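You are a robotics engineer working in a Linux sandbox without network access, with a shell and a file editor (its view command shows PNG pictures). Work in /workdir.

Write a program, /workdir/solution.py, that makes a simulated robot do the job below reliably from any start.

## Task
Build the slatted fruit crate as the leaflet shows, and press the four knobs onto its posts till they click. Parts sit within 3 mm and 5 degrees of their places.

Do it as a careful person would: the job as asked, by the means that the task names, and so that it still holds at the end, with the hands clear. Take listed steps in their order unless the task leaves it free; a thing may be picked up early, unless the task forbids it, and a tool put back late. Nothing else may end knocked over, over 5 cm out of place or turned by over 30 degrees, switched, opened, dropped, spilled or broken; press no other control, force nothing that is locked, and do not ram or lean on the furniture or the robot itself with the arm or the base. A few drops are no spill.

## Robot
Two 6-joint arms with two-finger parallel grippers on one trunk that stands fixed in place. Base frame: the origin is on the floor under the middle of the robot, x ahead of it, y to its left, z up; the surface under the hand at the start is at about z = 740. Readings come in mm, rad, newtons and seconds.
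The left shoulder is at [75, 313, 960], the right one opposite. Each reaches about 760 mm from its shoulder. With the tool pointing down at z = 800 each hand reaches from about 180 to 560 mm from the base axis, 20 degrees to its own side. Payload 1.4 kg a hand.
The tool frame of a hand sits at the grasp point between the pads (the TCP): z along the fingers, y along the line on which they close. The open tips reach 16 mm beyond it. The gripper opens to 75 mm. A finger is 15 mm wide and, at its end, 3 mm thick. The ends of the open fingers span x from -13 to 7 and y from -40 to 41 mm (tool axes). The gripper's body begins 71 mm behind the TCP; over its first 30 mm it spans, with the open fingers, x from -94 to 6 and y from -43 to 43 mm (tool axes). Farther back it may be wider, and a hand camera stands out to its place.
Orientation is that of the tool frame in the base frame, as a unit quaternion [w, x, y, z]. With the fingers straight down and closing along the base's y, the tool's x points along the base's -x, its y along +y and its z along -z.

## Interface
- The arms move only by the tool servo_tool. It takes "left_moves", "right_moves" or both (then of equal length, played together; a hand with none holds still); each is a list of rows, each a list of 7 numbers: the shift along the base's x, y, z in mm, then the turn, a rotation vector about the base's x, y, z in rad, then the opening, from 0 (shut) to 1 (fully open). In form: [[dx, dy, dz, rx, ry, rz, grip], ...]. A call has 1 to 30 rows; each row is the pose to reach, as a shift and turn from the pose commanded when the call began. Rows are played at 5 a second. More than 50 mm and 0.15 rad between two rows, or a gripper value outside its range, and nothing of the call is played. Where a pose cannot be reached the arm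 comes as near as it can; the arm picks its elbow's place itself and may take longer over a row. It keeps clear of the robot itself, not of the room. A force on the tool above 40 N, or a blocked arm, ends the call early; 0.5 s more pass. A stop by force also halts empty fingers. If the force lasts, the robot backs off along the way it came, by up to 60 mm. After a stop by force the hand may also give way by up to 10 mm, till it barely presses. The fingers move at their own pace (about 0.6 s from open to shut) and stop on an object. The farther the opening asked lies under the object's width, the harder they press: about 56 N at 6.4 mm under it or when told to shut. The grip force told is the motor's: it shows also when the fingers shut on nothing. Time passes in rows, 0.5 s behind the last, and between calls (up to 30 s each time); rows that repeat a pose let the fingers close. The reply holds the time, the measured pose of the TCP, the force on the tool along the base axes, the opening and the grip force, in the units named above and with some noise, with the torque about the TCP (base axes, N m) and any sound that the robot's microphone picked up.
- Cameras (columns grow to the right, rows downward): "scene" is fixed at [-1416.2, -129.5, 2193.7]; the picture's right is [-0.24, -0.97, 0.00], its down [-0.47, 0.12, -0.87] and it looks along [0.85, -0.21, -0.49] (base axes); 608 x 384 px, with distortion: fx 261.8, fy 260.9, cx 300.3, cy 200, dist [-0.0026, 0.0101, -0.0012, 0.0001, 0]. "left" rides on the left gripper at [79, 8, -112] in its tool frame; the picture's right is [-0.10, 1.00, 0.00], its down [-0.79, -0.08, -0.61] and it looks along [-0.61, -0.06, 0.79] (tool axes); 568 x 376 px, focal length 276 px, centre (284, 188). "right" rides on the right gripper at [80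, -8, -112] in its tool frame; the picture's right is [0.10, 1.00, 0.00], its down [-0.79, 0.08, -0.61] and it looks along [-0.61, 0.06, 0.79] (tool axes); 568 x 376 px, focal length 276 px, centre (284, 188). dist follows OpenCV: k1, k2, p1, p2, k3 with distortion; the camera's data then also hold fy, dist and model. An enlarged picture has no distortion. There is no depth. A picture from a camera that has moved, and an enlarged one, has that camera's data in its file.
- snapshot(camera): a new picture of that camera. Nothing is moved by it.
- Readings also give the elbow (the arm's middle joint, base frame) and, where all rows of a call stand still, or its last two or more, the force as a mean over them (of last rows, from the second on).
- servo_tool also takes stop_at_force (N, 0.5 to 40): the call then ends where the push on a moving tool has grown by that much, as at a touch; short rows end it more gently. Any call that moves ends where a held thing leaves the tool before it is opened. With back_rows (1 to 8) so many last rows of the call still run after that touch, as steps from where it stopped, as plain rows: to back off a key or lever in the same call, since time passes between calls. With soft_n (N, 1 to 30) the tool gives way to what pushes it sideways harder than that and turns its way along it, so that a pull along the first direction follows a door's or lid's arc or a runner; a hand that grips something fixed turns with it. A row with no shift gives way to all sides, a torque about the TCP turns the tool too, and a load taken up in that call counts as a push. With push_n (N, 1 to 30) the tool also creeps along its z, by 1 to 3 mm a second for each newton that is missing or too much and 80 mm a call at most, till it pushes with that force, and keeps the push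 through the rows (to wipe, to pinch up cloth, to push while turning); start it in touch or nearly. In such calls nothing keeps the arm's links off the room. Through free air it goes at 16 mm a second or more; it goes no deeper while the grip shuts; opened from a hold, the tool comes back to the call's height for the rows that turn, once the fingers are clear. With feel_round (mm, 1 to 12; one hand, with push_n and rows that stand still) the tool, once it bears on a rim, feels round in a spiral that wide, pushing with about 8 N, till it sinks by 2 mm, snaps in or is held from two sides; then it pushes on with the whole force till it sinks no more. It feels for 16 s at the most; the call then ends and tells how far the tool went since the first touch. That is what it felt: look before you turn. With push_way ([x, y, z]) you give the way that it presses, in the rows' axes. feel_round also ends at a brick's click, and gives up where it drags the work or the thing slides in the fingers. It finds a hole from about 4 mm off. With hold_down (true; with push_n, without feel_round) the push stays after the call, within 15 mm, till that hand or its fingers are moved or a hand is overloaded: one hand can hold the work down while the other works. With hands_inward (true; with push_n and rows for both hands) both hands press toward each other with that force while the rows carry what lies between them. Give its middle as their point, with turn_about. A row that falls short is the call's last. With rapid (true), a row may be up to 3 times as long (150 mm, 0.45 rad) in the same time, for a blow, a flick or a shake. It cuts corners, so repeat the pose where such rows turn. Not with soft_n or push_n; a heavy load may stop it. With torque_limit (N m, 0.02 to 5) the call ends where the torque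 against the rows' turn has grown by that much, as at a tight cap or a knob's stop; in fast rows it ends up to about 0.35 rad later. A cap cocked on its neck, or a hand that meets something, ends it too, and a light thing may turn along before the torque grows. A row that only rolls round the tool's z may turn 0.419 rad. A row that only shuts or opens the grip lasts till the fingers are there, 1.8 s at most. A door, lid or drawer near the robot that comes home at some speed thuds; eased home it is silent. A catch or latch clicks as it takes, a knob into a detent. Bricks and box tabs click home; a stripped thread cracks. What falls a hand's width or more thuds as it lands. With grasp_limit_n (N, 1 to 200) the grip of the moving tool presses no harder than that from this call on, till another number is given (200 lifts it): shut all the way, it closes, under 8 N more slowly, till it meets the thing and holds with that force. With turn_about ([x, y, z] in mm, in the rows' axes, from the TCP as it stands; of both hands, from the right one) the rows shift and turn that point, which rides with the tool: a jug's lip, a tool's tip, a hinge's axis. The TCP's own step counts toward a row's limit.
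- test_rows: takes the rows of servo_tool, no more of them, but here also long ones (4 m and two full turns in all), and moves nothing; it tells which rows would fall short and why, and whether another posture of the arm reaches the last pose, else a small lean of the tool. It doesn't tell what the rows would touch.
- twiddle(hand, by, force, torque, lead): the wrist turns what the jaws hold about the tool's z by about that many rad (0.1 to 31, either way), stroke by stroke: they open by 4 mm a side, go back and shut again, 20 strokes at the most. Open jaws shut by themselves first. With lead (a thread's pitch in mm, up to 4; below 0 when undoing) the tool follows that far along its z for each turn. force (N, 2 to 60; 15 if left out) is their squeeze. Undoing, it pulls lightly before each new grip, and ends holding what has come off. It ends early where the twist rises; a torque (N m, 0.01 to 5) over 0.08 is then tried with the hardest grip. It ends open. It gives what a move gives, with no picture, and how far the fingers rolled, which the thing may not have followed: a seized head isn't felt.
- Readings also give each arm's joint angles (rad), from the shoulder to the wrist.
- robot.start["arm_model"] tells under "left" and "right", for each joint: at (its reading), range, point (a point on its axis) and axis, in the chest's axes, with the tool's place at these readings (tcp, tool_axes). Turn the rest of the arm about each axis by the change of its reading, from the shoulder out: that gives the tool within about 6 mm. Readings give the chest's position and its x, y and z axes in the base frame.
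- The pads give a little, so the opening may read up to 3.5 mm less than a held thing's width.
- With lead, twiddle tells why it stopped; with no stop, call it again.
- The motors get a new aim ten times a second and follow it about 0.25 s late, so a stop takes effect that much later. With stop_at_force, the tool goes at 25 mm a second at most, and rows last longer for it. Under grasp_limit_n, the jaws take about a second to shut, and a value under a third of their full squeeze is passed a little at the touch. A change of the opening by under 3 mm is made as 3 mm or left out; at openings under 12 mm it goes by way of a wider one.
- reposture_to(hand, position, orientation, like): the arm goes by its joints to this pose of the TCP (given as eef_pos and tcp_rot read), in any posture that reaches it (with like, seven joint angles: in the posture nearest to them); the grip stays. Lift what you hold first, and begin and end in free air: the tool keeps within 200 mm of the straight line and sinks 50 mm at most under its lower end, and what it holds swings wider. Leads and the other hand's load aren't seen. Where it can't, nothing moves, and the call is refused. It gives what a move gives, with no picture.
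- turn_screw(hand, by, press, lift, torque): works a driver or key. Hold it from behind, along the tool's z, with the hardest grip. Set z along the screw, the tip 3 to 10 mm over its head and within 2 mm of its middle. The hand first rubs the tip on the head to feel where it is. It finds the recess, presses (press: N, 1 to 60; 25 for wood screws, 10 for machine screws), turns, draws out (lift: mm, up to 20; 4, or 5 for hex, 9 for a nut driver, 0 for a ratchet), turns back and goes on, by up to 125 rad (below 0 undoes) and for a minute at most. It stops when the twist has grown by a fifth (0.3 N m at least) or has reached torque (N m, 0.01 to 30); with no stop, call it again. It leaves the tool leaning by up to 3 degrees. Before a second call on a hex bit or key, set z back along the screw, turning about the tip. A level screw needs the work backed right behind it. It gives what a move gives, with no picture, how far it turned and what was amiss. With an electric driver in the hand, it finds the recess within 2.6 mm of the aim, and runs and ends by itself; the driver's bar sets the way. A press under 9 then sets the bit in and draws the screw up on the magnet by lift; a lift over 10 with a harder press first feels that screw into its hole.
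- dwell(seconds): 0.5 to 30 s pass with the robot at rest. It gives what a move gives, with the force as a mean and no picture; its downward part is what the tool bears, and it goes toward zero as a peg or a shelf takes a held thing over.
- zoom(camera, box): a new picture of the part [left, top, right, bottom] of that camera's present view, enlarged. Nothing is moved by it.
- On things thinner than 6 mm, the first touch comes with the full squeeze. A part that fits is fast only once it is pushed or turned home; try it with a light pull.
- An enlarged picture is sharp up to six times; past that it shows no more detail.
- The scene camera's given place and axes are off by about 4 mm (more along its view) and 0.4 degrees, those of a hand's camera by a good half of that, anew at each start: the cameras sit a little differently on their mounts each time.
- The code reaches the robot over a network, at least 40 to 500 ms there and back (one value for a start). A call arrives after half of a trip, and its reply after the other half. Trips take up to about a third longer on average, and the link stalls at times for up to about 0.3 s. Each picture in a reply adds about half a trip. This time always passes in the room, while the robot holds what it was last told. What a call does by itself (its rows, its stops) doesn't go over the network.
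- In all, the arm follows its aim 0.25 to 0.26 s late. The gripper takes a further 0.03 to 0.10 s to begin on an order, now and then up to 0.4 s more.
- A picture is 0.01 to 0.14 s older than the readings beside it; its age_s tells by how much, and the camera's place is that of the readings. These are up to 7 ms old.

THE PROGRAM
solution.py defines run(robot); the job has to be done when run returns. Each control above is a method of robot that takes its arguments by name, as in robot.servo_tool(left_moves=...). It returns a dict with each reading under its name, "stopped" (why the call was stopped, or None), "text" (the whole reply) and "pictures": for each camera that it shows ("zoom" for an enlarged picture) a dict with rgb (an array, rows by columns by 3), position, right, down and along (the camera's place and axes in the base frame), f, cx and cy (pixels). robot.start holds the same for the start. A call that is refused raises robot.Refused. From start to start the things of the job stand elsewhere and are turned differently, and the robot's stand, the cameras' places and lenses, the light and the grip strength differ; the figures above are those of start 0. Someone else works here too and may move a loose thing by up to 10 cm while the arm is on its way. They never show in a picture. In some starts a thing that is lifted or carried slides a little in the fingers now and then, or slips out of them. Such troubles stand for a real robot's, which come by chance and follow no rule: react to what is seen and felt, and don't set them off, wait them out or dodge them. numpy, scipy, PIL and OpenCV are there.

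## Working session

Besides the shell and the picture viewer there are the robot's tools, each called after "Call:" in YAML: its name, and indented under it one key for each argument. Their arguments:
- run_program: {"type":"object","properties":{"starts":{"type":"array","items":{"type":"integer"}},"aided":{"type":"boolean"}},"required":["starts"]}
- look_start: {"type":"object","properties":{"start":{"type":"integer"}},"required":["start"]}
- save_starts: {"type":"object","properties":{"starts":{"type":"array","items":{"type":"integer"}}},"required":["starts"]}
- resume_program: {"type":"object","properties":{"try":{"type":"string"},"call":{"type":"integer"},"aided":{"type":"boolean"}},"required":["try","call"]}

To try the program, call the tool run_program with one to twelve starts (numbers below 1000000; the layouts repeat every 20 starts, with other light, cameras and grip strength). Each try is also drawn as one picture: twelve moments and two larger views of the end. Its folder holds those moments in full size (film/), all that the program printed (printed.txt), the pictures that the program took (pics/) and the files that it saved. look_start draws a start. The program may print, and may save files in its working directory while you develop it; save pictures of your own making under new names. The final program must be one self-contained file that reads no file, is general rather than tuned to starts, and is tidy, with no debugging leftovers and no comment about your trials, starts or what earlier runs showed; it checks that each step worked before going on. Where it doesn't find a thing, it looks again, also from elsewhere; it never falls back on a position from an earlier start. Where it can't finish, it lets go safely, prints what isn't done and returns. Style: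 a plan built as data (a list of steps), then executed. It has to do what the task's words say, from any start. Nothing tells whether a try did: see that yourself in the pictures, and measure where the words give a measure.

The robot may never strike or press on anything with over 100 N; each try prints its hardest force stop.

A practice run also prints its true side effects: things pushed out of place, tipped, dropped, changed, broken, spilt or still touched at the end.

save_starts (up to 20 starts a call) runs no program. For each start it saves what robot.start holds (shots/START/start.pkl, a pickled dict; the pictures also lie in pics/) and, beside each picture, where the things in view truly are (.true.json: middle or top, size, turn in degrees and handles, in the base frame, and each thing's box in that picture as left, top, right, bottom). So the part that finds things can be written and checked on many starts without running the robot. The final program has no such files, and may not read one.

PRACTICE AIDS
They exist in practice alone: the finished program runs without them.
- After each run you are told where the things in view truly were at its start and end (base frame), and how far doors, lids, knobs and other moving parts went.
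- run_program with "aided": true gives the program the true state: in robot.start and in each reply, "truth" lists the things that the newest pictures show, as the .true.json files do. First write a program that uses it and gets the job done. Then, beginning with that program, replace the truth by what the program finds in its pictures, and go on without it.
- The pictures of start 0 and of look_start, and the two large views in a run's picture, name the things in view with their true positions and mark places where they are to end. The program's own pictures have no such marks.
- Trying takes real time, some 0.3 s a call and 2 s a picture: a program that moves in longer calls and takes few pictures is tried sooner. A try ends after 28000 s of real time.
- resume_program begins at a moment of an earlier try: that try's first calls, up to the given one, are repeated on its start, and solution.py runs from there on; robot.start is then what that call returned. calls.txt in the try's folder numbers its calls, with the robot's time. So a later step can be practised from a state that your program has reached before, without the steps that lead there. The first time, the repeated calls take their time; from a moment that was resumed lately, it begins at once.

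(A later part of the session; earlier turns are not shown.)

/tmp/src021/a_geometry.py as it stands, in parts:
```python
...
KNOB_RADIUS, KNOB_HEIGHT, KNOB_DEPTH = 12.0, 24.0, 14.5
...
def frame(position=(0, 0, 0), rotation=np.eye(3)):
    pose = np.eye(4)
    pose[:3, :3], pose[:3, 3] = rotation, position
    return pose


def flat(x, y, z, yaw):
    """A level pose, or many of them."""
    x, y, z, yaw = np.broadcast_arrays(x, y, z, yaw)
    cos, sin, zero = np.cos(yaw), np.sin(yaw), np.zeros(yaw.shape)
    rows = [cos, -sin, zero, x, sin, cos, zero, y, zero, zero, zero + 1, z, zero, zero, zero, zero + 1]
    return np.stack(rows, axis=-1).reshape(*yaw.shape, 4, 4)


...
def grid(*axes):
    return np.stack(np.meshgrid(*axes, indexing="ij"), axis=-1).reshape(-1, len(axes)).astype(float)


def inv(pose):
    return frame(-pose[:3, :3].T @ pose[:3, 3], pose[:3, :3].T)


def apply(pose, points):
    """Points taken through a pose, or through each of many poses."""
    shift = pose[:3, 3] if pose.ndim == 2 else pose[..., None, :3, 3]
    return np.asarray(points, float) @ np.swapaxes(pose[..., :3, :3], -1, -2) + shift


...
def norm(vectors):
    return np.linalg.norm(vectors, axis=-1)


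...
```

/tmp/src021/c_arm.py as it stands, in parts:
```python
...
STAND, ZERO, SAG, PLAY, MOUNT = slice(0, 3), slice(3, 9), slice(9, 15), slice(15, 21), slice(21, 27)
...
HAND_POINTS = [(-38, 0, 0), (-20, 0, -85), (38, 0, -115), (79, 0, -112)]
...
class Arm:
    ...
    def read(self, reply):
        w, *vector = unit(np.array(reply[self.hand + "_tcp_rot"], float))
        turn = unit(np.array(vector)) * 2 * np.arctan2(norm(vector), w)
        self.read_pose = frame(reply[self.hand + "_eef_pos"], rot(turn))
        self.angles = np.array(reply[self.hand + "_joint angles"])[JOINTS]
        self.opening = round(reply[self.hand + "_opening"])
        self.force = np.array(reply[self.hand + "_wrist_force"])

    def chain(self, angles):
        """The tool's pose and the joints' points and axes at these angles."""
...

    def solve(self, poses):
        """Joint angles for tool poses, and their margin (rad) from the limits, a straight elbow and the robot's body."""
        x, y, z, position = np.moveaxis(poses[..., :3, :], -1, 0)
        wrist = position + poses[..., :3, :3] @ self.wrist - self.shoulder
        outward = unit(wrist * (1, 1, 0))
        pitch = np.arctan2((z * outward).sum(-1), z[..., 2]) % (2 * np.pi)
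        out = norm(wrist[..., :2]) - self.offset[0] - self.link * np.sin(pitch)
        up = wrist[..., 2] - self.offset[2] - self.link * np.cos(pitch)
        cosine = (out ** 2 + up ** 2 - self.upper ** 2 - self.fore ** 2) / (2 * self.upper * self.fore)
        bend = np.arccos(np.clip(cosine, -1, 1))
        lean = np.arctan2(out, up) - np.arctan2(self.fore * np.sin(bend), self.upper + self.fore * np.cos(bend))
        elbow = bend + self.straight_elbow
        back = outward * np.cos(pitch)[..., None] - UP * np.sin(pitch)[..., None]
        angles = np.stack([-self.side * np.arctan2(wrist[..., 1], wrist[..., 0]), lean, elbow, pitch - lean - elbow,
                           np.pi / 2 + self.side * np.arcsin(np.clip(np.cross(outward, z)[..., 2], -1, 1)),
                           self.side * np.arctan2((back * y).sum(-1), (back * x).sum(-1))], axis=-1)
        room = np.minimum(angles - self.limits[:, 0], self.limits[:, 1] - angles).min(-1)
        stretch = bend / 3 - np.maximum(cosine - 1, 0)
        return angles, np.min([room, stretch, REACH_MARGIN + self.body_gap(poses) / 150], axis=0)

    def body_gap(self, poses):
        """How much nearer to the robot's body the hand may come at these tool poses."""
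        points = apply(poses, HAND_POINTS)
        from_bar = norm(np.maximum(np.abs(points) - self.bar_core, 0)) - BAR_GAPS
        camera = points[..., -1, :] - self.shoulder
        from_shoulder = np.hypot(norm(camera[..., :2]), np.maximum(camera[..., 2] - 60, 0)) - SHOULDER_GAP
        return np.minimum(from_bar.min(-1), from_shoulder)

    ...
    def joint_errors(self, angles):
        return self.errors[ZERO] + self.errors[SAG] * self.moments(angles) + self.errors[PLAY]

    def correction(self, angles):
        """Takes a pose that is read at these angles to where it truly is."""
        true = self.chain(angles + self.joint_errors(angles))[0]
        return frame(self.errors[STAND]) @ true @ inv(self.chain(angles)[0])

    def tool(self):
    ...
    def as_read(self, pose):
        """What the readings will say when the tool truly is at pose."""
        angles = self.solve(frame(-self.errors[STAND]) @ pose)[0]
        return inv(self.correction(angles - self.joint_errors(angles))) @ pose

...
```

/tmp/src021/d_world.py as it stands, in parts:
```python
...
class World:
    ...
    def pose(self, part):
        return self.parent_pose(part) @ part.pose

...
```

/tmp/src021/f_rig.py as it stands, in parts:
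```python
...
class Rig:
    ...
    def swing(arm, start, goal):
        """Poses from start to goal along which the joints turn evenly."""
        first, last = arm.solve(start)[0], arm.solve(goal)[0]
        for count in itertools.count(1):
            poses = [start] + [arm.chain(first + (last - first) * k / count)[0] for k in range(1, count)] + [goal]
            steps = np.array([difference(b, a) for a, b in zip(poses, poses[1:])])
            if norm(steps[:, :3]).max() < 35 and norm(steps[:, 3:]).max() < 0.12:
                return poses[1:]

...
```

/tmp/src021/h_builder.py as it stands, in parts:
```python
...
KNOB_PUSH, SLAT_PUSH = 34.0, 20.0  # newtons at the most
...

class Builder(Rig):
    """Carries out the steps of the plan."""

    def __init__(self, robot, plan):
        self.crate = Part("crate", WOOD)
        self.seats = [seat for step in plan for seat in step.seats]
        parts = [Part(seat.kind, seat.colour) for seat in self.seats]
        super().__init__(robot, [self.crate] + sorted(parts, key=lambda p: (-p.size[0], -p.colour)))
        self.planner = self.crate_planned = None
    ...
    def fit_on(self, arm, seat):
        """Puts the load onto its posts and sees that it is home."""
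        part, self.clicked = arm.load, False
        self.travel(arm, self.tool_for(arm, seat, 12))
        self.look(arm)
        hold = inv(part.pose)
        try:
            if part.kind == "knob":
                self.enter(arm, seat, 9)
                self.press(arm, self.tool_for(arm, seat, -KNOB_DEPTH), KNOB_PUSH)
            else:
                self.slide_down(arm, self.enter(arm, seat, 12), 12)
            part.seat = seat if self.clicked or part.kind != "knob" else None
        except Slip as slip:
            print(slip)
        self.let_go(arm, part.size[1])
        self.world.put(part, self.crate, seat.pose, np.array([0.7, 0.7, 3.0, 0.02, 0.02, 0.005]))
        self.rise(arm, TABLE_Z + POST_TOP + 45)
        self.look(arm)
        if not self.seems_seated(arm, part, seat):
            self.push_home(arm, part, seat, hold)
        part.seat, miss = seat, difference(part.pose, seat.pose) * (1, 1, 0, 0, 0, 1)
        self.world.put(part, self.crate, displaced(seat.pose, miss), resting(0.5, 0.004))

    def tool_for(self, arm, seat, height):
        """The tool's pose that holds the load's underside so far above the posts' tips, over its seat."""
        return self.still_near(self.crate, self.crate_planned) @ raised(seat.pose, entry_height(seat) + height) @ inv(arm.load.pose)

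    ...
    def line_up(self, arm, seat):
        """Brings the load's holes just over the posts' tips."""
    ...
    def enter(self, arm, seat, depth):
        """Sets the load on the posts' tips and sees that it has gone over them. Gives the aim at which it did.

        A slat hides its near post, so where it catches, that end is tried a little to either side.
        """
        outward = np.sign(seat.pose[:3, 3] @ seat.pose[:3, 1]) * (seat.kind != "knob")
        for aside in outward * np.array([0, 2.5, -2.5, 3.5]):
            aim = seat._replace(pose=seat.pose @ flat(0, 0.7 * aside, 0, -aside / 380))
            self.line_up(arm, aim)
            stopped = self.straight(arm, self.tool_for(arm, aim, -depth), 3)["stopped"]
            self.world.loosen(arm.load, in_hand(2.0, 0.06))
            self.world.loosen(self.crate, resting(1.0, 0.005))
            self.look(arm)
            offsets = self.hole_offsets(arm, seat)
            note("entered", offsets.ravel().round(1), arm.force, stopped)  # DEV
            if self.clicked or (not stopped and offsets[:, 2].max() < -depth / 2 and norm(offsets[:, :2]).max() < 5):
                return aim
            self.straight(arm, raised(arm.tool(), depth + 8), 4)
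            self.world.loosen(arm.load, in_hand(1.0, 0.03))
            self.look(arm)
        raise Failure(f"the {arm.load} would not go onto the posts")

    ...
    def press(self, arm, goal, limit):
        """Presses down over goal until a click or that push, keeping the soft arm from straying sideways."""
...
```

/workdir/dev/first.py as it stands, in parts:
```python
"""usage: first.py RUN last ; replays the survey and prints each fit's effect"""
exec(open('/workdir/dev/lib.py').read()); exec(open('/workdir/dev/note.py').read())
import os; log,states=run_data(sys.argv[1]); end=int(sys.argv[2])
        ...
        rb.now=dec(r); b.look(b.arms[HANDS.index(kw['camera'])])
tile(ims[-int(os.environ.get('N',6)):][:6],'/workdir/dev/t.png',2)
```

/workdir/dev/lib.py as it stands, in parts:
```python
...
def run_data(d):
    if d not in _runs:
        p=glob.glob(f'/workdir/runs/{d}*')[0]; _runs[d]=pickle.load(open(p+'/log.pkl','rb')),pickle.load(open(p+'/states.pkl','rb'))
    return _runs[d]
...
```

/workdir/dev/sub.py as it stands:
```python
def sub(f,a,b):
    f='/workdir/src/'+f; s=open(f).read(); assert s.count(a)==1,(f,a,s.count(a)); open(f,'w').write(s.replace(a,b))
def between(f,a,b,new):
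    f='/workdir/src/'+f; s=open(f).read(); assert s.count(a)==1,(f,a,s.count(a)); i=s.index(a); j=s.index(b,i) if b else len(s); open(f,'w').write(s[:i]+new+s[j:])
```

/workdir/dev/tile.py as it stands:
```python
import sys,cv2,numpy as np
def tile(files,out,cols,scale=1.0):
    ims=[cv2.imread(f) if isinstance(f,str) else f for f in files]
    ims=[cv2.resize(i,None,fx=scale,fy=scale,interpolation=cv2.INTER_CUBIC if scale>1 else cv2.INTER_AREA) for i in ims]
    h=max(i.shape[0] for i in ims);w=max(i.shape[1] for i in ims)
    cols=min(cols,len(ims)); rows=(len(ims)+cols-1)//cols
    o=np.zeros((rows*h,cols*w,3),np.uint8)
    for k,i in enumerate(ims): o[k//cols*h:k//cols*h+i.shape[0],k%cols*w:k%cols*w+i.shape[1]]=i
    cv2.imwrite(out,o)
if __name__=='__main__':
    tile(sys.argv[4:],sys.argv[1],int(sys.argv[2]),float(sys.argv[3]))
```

```bash
cd /workdir; export OMP_NUM_THREADS=1 OPENBLAS_NUM_THREADS=1; cat > /tmp/p.py <<'EOF'
exec(open('/workdir/dev/sub.py').read())
sub('c_arm.py','''        x, y, z, position = np.moveaxis(poses[..., :3, :], -1, 0)
        wrist = position + poses[..., :3, :3] @ self.wrist - self.shoulder
''','''        x, y, z, position = np.moveaxis(poses[..., :3, :], -1, 0)
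        wrist = position + poses[..., :3, :3] @ self.wrist - self.shoulder - self.errors[STAND]
''')
sub('c_arm.py','''        room = np.minimum(angles - self.limits[:, 0], self.limits[:, 1] - angles).min(-1)
''','''        low, high = self.limits.T + self.errors[ZERO]
        room = np.minimum(angles - low, high - angles).min(-1)
''')
sub('c_arm.py','''        points = apply(poses, HAND_POINTS)
''','''        points = apply(poses, HAND_POINTS) - self.errors[STAND]
''')
sub('c_arm.py','''        true = self.chain(angles + self.joint_errors(angles))[0]
        return frame(self.errors[STAND]) @ true @ inv(self.chain(angles)[0])
''','''        return self.placed(angles + self.joint_errors(angles)) @ inv(self.chain(angles)[0])
''')
sub('c_arm.py','''    def solve(self, poses):''','''    def placed(self, angles):
        """Where the tool is when the joints truly stand at these angles."""
        return frame(self.errors[STAND]) @ self.chain(angles)[0]

    def solve(self, poses):''')
sub('c_arm.py','''        angles = self.solve(frame(-self.errors[STAND]) @ pose)[0]
''','''        angles = self.solve(pose)[0]
''')
sub('f_rig.py','''[arm.chain(first + (last - first) * k / count)[0] for k in range(1, count)]''','''[arm.placed(first + (last - first) * k / count) for k in range(1, count)]''')
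between('h_builder.py','''        """Sets the load on the posts' tips and sees that it has gone over them. Gives the aim at which it did.''','''            self.line_up(arm, aim)''','''        """Sets the load on the posts' tips and sees that it has gone over them. Gives the aim at which it did."""
        for aim in aims(seat):
''')
sub('h_builder.py','''class Builder(Rig):''','''def aims(seat):
    """A seat, then places a little beside it. A part hides the post next to the hand, so it may catch there."""
    if seat.kind == "knob":
        shifts = [flat(1.5 * x, 1.5 * y, 0, 0) for x, y in ((0, 0), (1, 1), (-1, -1), (1, -1), (-1, 1))]
    else:
        outward = np.sign(seat.pose[:3, 3] @ seat.pose[:3, 1])
        shifts = [flat(0, 0.7 * aside, 0, -aside / 380) for aside in outward * np.array([0, 2.5, -2.5, 3.5])]
    return [seat._replace(pose=seat.pose @ shift) for shift in shifts]


class Builder(Rig):''')
sub('h_builder.py','''                self.enter(arm, seat, 9)
                self.press(arm, self.tool_for(arm, seat, -KNOB_DEPTH), KNOB_PUSH)
''','''                self.press(arm, self.tool_for(arm, self.enter(arm, seat, 9), -KNOB_DEPTH), KNOB_PUSH)
''')
EOF
python3 /tmp/p.py; cat dev/entries.py | head -30; python3 dev/entries.py 019 020 021 2>&1 | tail -30 | cut -c1-200
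```

```text
import re,sys,glob,numpy as np,collections
np.set_printoptions(precision=2,suppress=True,linewidth=200)
rows=[]
for d in sorted(sum((glob.glob('/workdir/runs/'+a+'*') for a in sys.argv[1:]),[])):
    take=None; n=0
    for l in open(d+'/notes.txt'):
        if ' take ' in l: take=l; n=0
        if 'line up' in l: lu=np.array(re.search(r'up \[(.*?)\]',l).group(1).split(),float)
        if ' entered ' in l:
            o=np.array(re.search(r'entered \[(.*?)\]',l).group(1).split(),float); m=re.search(r'take (\w+) (.*?) \[.*hold \[(.*?)\] (\S+)',take)
            rows.append(dict(run=d[-3:],call=l.split(']')[0][1:],arm=m.group(1),part=m.group(2),hold=(float(m.group(3).split()[0]),float(m.group(4))),n=n,o=o,lu=lu)); n+=1
for part in sorted({r['part'] for r in rows}):
    R=[r for r in rows if r['part']==part and r['n']==0]; ok=[r for r in R if r['o'][2::3].max()<-4.5]
    O=np.array([r['o'] for r in ok]); print(part,len(R),'first failed',len(R)-len(ok),'mean',O.mean(0),'sd',O.std(0),'max',np.abs(O).max(0))
    print('    ',collections.Counter(r['hold'] for r in R).most_common(5))
for r in rows:
    if r['o'][2::3].max()>=-4.5 or r['n'] or np.abs(np.delete(r['o'],np.s_[2::3])).max()>2: print(r['run'],r['call'],r['arm'],r['part'],r['hold'],r['n'],r['lu'],r['o'])
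509 289 right long red slat (-55.0, 0.45) 1 [-0.4 -0.3  6.2 -0.4  0.1  5.8] [ -0.    2.7 -11.   -0.    2.2 -11.3]
509 297 right long red slat (-55.0, 0.45) 2 [-0.8  0.7  4.3 -0.8 -0.6  5. ] [ -0.1   0.4   0.7  -1.    0.9 -20.1]
509 305 right long red slat (-55.0, 0.45) 3 [-0.1 -0.4  4.6 -0.1 -0.   4. ] [ 1.3 -4.2 -0.9  1.3 -0.8 -5.2]
515 367 left short plain slat (-20.0, 0.45) 0 [-0.4  0.7  4.4 -0.1  0.7  4.8] [  1.1   2.1 -12.6   0.7   2.1 -13.4]
517 471 left knob (-3.0, 0.6) 0 [-0.3 -0.3  3.4] [-0.4  0.1 -2.2]
517 477 left knob (-3.0, 0.6) 1 [-0.2  0.9  4.7] [ 0.7 -2.1 -7.8]
517 537 left knob (-3.0, 0.6) 0 [ 0.6 -0.1 -0.6] [-1.5 -1.1 -4.4]
517 545 left knob (-3.0, 0.6) 1 [-0.3  1.1  3.1] [-0.1 -1.2 -5. ]
609 273 right long red slat (-55.0, 0.45) 0 [ 0.3  0.1  3.9  0.3 -0.3  3.4] [ 0.8 -0.7 -0.   0.8 -2.1 -0.9]
609 281 right long red slat (-55.0, 0.45) 1 [-0.4 -0.3  5.7 -0.4 -0.2  4.9] [  0.6   3.4 -12.    0.6   2.  -11. ]
609 390 right long green slat (-47.0, 0.6) 0 [-0.6  0.8  0.9 -0.6  0.8  0.4] [ -0.3   0.3  -0.8  -1.    1.1 -18.7]
609 400 right long green slat (-47.0, 0.6) 1 [ 0.4  0.1  4.4  0.4 -0.   5.2] [  0.1   3.  -12.6   0.1   1.1 -11.4]
609 425 right knob (-3.0, 0.6) 0 [ 0.2 -0.2  2.7] [ 2.7 -0.9 -8.2]
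609 492 left knob (1.0, 0.0) 0 [-0.8  0.6  3.7] [-2.3  0.4 -1.3]
609 498 left knob (1.0, 0.0) 1 [ 0.5 -0.6  5.6] [  0.6   0.8 -10.8]
611 389 left short plain slat (-35.0, 0.15) 0 [ 1.7 -0.3  1.1  1.6 -0.3  0.2] [ 0.2 -0.2 -6.4  2.  -0.3 -1.2]
611 407 left short plain slat (-35.0, 0.15) 1 [ 0.9 -1.5  1.8  0.9 -1.5  2.3] [ -1.4  -0.6 -13.8  -0.3  -0.6 -14.9]
611 576 left knob (-2.0, 0.45) 0 [ 0.2 -0.3  0.4] [ 0.2  2.2 -5.6]
634 544 left knob (1.0, 0.0) 0 [-0.5  1.   1.5] [-1.6 -0.2 -2.1]
634 550 left knob (1.0, 0.0) 1 [-0.1  0.7  4.8] [  1.1   0.4 -11. ]
643 491 right knob (-2.0, 0.45) 0 [-0.3  0.6  3.1] [-0.   0.7 -2.5]
643 497 right knob (-2.0, 0.45) 1 [-0.3 -0.5  3.9] [-0.4 -0.7 -2.4]
643 505 right knob (-2.0, 0.45) 2 [1.  0.3 4.1] [-0.5 -0.7 -2.3]
643 511 right knob (-2.0, 0.45) 3 [0.7 0.2 5.7] [-0.8 -0.7 -2.4]
643 541 right knob (-2.0, 0.45) 0 [0.2 0.9 1.3] [-0.4  0.5 -2.3]
643 547 right knob (-2.0, 0.45) 1 [0.3 0.3 6.9] [-0.7 -0.6 -2.4]
643 555 right knob (-2.0, 0.45) 2 [ 1.1 -0.1  4.4] [-0.1 -0.8 -2.2]
643 561 right knob (-2.0, 0.45) 3 [-0.1 -0.6  6.1] [ 0.2  0.  -2.3]
643 593 right knob (-2.0, 0.45) 0 [0.5 0.2 2.6] [-0.2 -0.2 -2.3]
643 599 right knob (-2.0, 0.45) 1 [-1.  -0.1  3.1] [ 1.3  1.  -5.6]
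```

```bash
cd /workdir; python3 - <<'EOF'
import json,glob
d=json.load(open('shots/3/pics/000_scene.true.json')); print(d.keys()); 
for t in d['things'][:40]: print({k:v for k,v in t.items() if k!='box'})
EOF
ls runs/021_start700 runs/021_start700/pics | head -30
```

```text
dict_keys(['time_s', 'things'])
{'name': 'crate floor', 'centre': [437.0, -171.0, 809.0], 'size': [260.0, 184.0, 139.0], 'yaw': 10.0, 'tilt': 0, 'foot_top_z': [740.0, 879.0]}
{'name': 'short plain slat', 'centre': [329.0, 8.0, 749.0], 'size': [190.0, 24.0, 18.0], 'yaw': -13.0, 'tilt': 0, 'foot_top_z': [740.0, 758.0]}
{'name': 'short plain slat', 'centre': [410.0, 71.0, 749.0], 'size': [190.0, 24.0, 18.0], 'yaw': 0.0, 'tilt': 0, 'foot_top_z': [740.0, 758.0]}
{'name': 'long plain slat', 'centre': [494.0, -500.0, 749.0], 'size': [260.0, 24.0, 18.0], 'yaw': -180.0, 'tilt': 0, 'foot_top_z': [740.0, 758.0]}
{'name': 'long plain slat', 'centre': [498.0, -339.0, 749.0], 'size': [260.0, 24.0, 18.0], 'yaw': 10.0, 'tilt': 0, 'foot_top_z': [740.0, 758.0]}
{'name': 'short plain slat', 'centre': [333.0, 136.0, 749.0], 'size': [190.0, 24.0, 18.0], 'yaw': -4.0, 'tilt': 0, 'foot_top_z': [740.0, 758.0]}
{'name': 'short plain slat', 'centre': [338.0, 198.0, 749.0], 'size': [190.0, 24.0, 18.0], 'yaw': -1.0, 'tilt': 0, 'foot_top_z': [740.0, 758.0]}
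{'name': 'long red slat', 'centre': [210.0, -293.0, 749.0], 'size': [260.0, 24.0, 18.0], 'yaw': -99.0, 'tilt': 0, 'foot_top_z': [740.0, 758.0]}
{'name': 'long red slat', 'centre': [352.0, -562.0, 749.0], 'size': [260.0, 24.0, 18.0], 'yaw': -10.0, 'tilt': 0, 'foot_top_z': [740.0, 758.0]}
{'name': 'short plain slat', 'centre': [435.0, 252.0, 749.0], 'size': [190.0, 24.0, 18.0], 'yaw': -1.0, 'tilt': 0, 'foot_top_z': [740.0, 758.0]}
{'name': 'short plain slat', 'centre': [286.0, 363.0, 749.0], 'size': [190.0, 24.0, 18.0], 'yaw': -27.0, 'tilt': 0, 'foot_top_z': [740.0, 758.0]}
{'name': 'long green slat', 'centre': [334.0, -680.0, 749.0], 'size': [260.0, 24.0, 18.0], 'yaw': -9.0, 'tilt': 0, 'foot_top_z': [740.0, 758.0]}
{'name': 'long green slat', 'centre': [495.0, -431.0, 749.0], 'size': [260.0, 24.0, 18.0], 'yaw': -170.0, 'tilt': 0, 'foot_top_z': [740.0, 758.0]}
{'name': 'corner knob', 'centre': [251.0, -110.0, 752.0], 'size': [24.0, 24.0, 24.0], 'yaw': 97.0, 'tilt': 0, 'foot_top_z': [740.0, 764.0]}
{'name': 'corner knob', 'centre': [278.0, 73.0, 752.0], 'size': [24.0, 24.0, 24.0], 'yaw': 3.0, 'tilt': 0, 'foot_top_z': [740.0, 764.0]}
{'name': 'corner knob', 'centre': [490.0, 401.0, 752.0], 'size': [24.0, 24.0, 24.0], 'yaw': 83.0, 'tilt': 0, 'foot_top_z': [740.0, 764.0]}
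runs/021_start700:
calls.txt
film
film.png
log.pkl
notes.txt
pics
printed.txt
solution.py
states.pkl
table.png

runs/021_start700/pics:
000_left.json
000_left.png
000_right.json
000_right.png
000_scene.json
000_scene.png
003_left.json
003_left.png
006_left.json
006_left.png
009_left.json
009_left.png
011_left.json
011_left.png
015_right.json
015_right.png
018_right.json
```

```bash
cd /workdir; export OMP_NUM_THREADS=1; cat > /tmp/leaf.py <<'EOF'
exec(open('/workdir/dev/lib.py').read())
import os
best={}
for d in sorted(glob.glob('/workdir/runs/0*_start*')):
    if os.path.exists(d+'/states.pkl') and int(os.path.basename(d)[:3])>=14: best[int(d.split('start')[1])%20]=d
print(sorted(best))
def one(item):
    L,d=item; cands=[]
    for f in sorted(glob.glob(d+'/pics/*_left.json')+glob.glob(d+'/pics/*_right.json')):
        j=json.load(open(f)); c=np.array(j['position'])
        if c[2]<900 or np.array(j['along'])[0]<0.25: continue
        im=cv2.imread(f[:-5]+'.png')
        if im is None: continue
        R=np.array([j['right'],j['down'],j['along']])
        P=np.c_[grid(np.arange(1000,560,-1.),np.arange(420,-420,-1.)),np.full(440*840,740.5)]
        q=(P-c)@R.T; uv=(q[:,:2]/np.maximum(q[:,2:],1)*j.get('f',j.get('focal',276))+(284,188)).reshape(440,840,2).astype(np.float32)
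        o=cv2.remap(im,uv,None,cv2.INTER_CUBIC); g=o.min(2); thr=min(215,np.percentile(im.min(2),99)*0.9)
        dist=norm(P-c).reshape(440,840)
        cands.append((((g>thr)/dist**1.5).sum(),o,g>thr))
        if len(cands)>70: break
    s,o,m=max(cands,key=lambda t:t[0]); ys,xs=np.nonzero(m); cy,cx=int(np.median(ys)),int(np.median(xs))
    o=np.pad(o,((200,200),(200,200),(0,0)))[cy+200-130:cy+200+130,cx+200-190:cx+200+190].copy(); cv2.putText(o,str(L),(3,20),0,.7,(0,0,255),2); return o
from multiprocessing import Pool
tile(Pool(2).map(one,sorted(best.items()),1),'/workdir/dev/t.png',5)
EOF
cat runs/021_start700/pics/003_left.json | head -c 600; echo; time python3 /tmp/leaf.py
```

```text
{"position": [156.2, 246.6, 1070.0], "right": [0.3876, 0.9217, -0.0117], "down": [0.7841, -0.323, 0.5301], "along": [0.4848, -0.2147, -0.8478], "f": 275.8, "cx": 284.0, "cy": 188.0, "age_s": 0.02}
[0, 1, 2, 3, 4, 5, 6, 7, 8, 9, 10, 11, 12, 13, 14, 15, 16, 17, 18, 19]
real	0m35.867s
user	1m6.108s
sys	0m2.798s
```

View /workdir/dev/t.png

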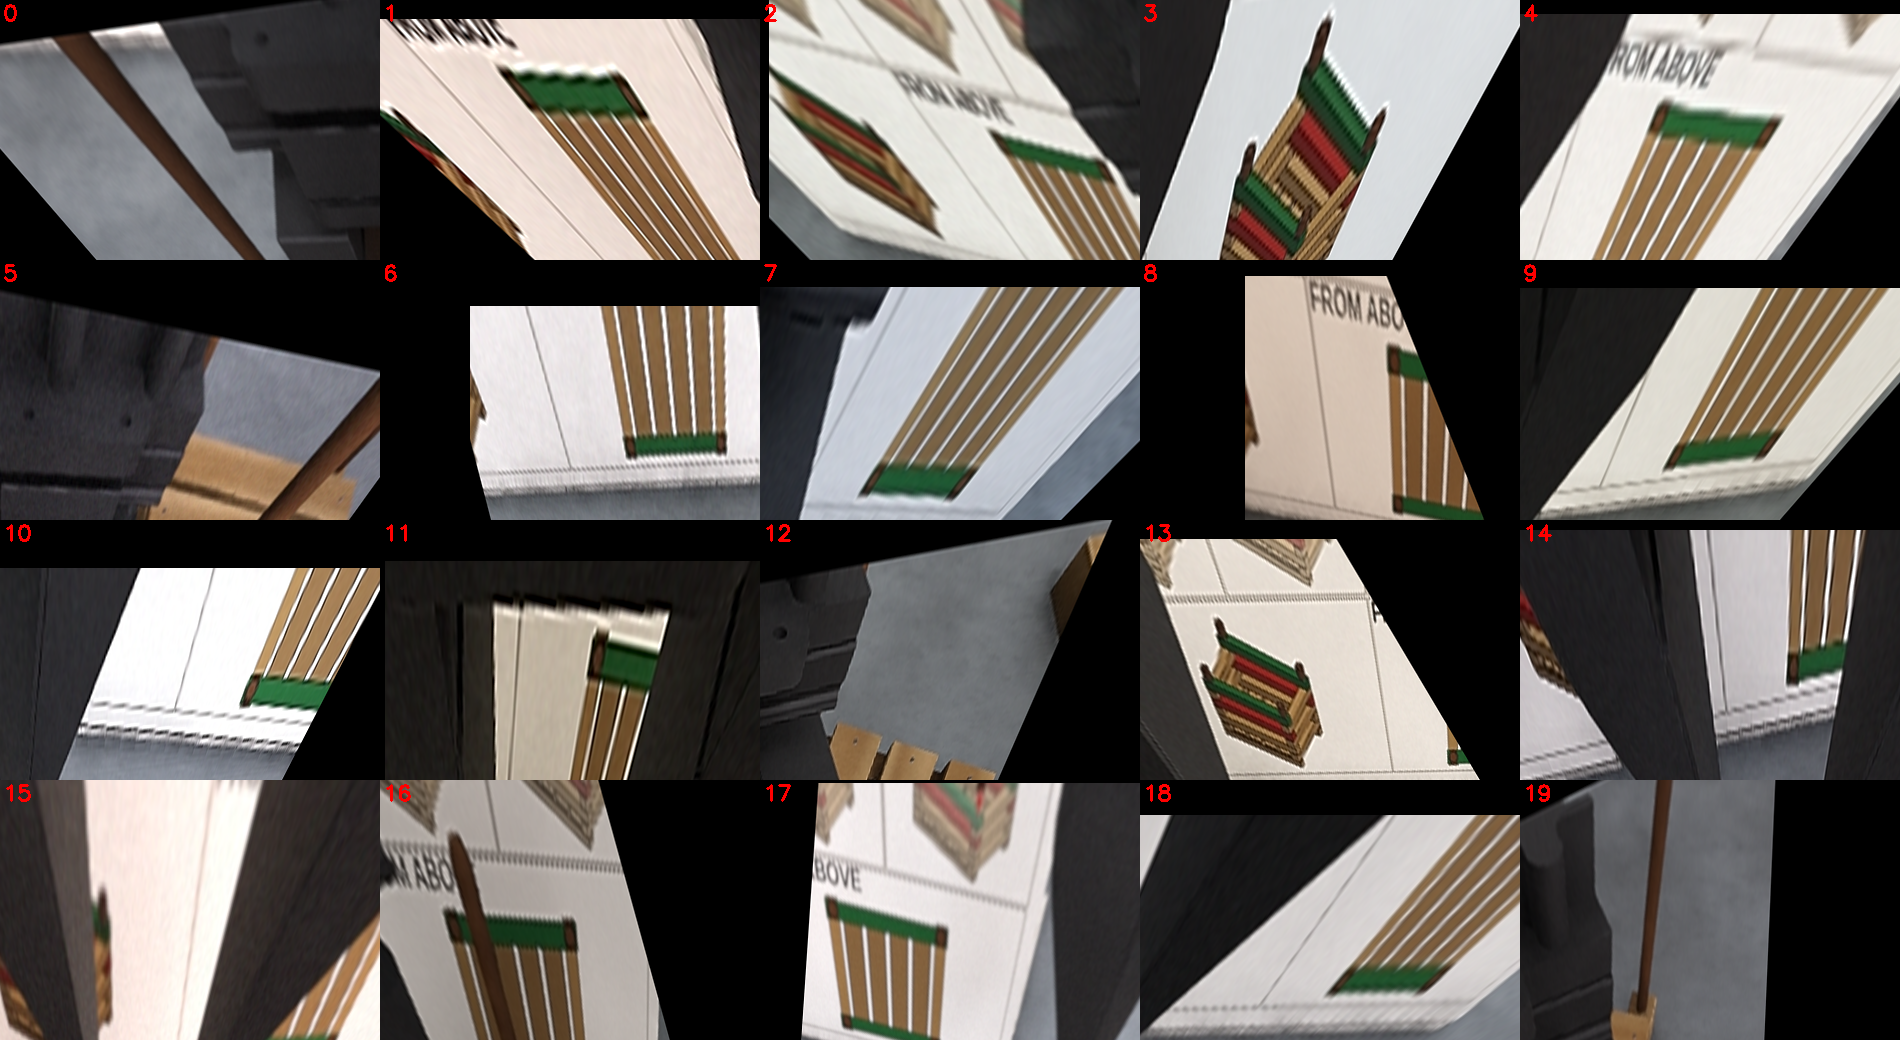

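```bash
cd /workdir; export OMP_NUM_THREADS=1; cat > /tmp/leaf2.py <<'EOF'
exec(open('/workdir/dev/lib.py').read())
import os,collections
runs=collections.defaultdict(list)
for d in sorted(glob.glob('/workdir/runs/0*_start*')):
    if os.path.exists(d+'/states.pkl') and int(os.path.basename(d)[:3])>=17: runs[int(d.split('start')[1])%20].append(d)
def one(L):
    best=(0,np.zeros((260,380,3),np.uint8))
    for f in sum((sorted(glob.glob(d+'/pics/*_left.png')+glob.glob(d+'/pics/*_right.png'))[:110] for d in runs[L][-2:]),[]):
        im=cv2.imread(f); b,g,r=cv2.split(im.astype(np.float32)+5)
        white=((im.min(2)>170)&(np.ptp(im,axis=2)<45)).astype(np.uint8)
        n,lab,st,c=cv2.connectedComponentsWithStats(1-white)
        red=(r>2*g)&(r>1.8*b)&(r>50); green=(g>1.4*r)&(g>1.3*b)
        for k in range(1,n):
            x,y,w,h,a=st[k]
            if 300<a<12000 and x>0 and y>0 and x+w<568 and y+h<376:
                m=lab==k; s=min((red&m).sum(),(green&m).sum())
                if s>best[0]:
                    cx,cy=x+w//2,y+h//2; R=max(h,int(w*0.7))*0.7
                    M=np.array([[130/R,0,190-cx*130/R],[0,130/R,130-cy*130/R]])
                    best=s,cv2.warpAffine(im,M,(380,260),flags=cv2.INTER_CUBIC)[::-1,::-1].copy()
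    cv2.putText(best[1],str(L),(3,20),0,.7,(255,0,0),2); return best[1]
from multiprocessing import Pool
tile(Pool(2).map(one,range(20),1),'/workdir/dev/t.png',5)
EOF
time python3 /tmp/leaf2.py
```

```text
real	0m43.052s
user	1m20.636s
sys	0m2.231s
```

View /workdir/dev/t.png

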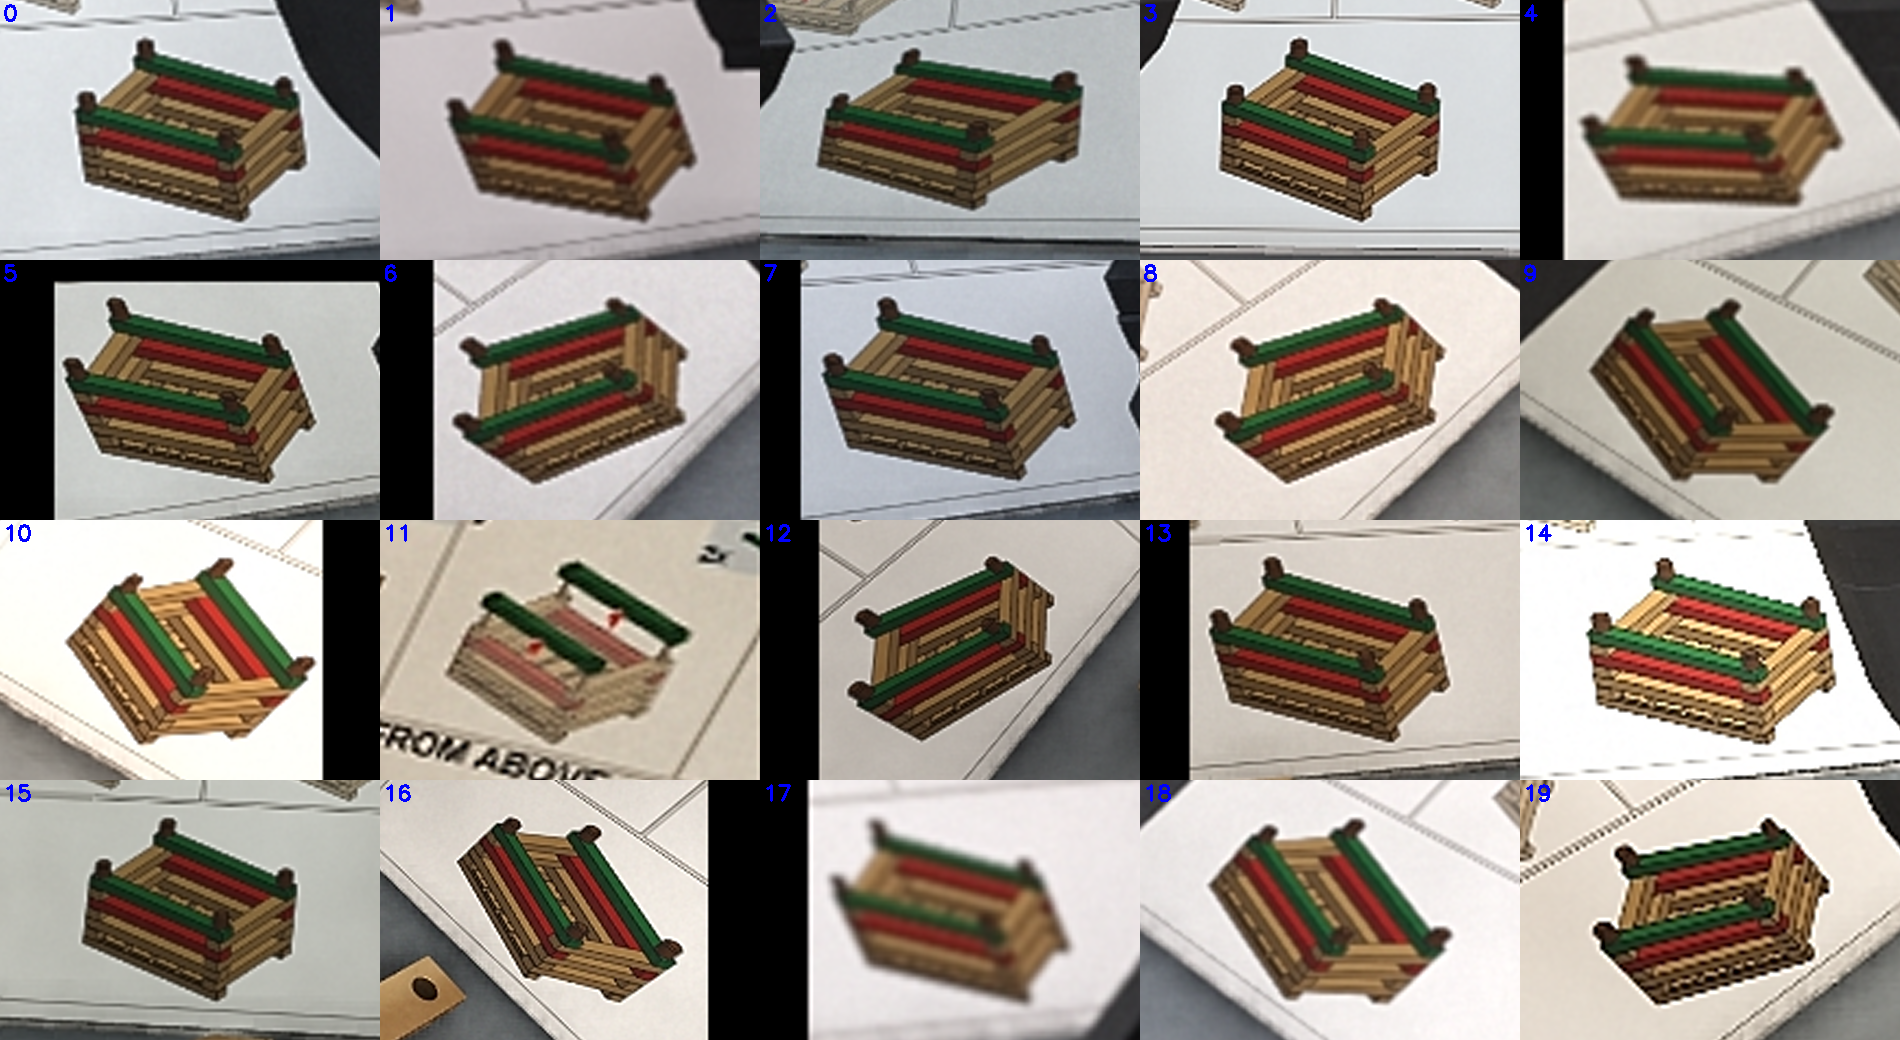

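```bash
cd /workdir; ls; wc -l src/*; ls runs | tail -15
```

```text
dev
pics
runs
shots
solution.py
src
start0
   264 src/a_geometry.py
    93 src/b_picture.py
   140 src/c_arm.py
   396 src/d_world.py
   298 src/e_search.py
   246 src/f_rig.py
   391 src/g_planner.py
   518 src/h_builder.py
    10 src/z_run.py
  2356 total
020_start611
020_start612
020_start614
021_start603
021_start614
021_start621
021_start623
021_start634
021_start643
021_start700
021_start705
021_start713
021_start715
021_start716
021_start718
```

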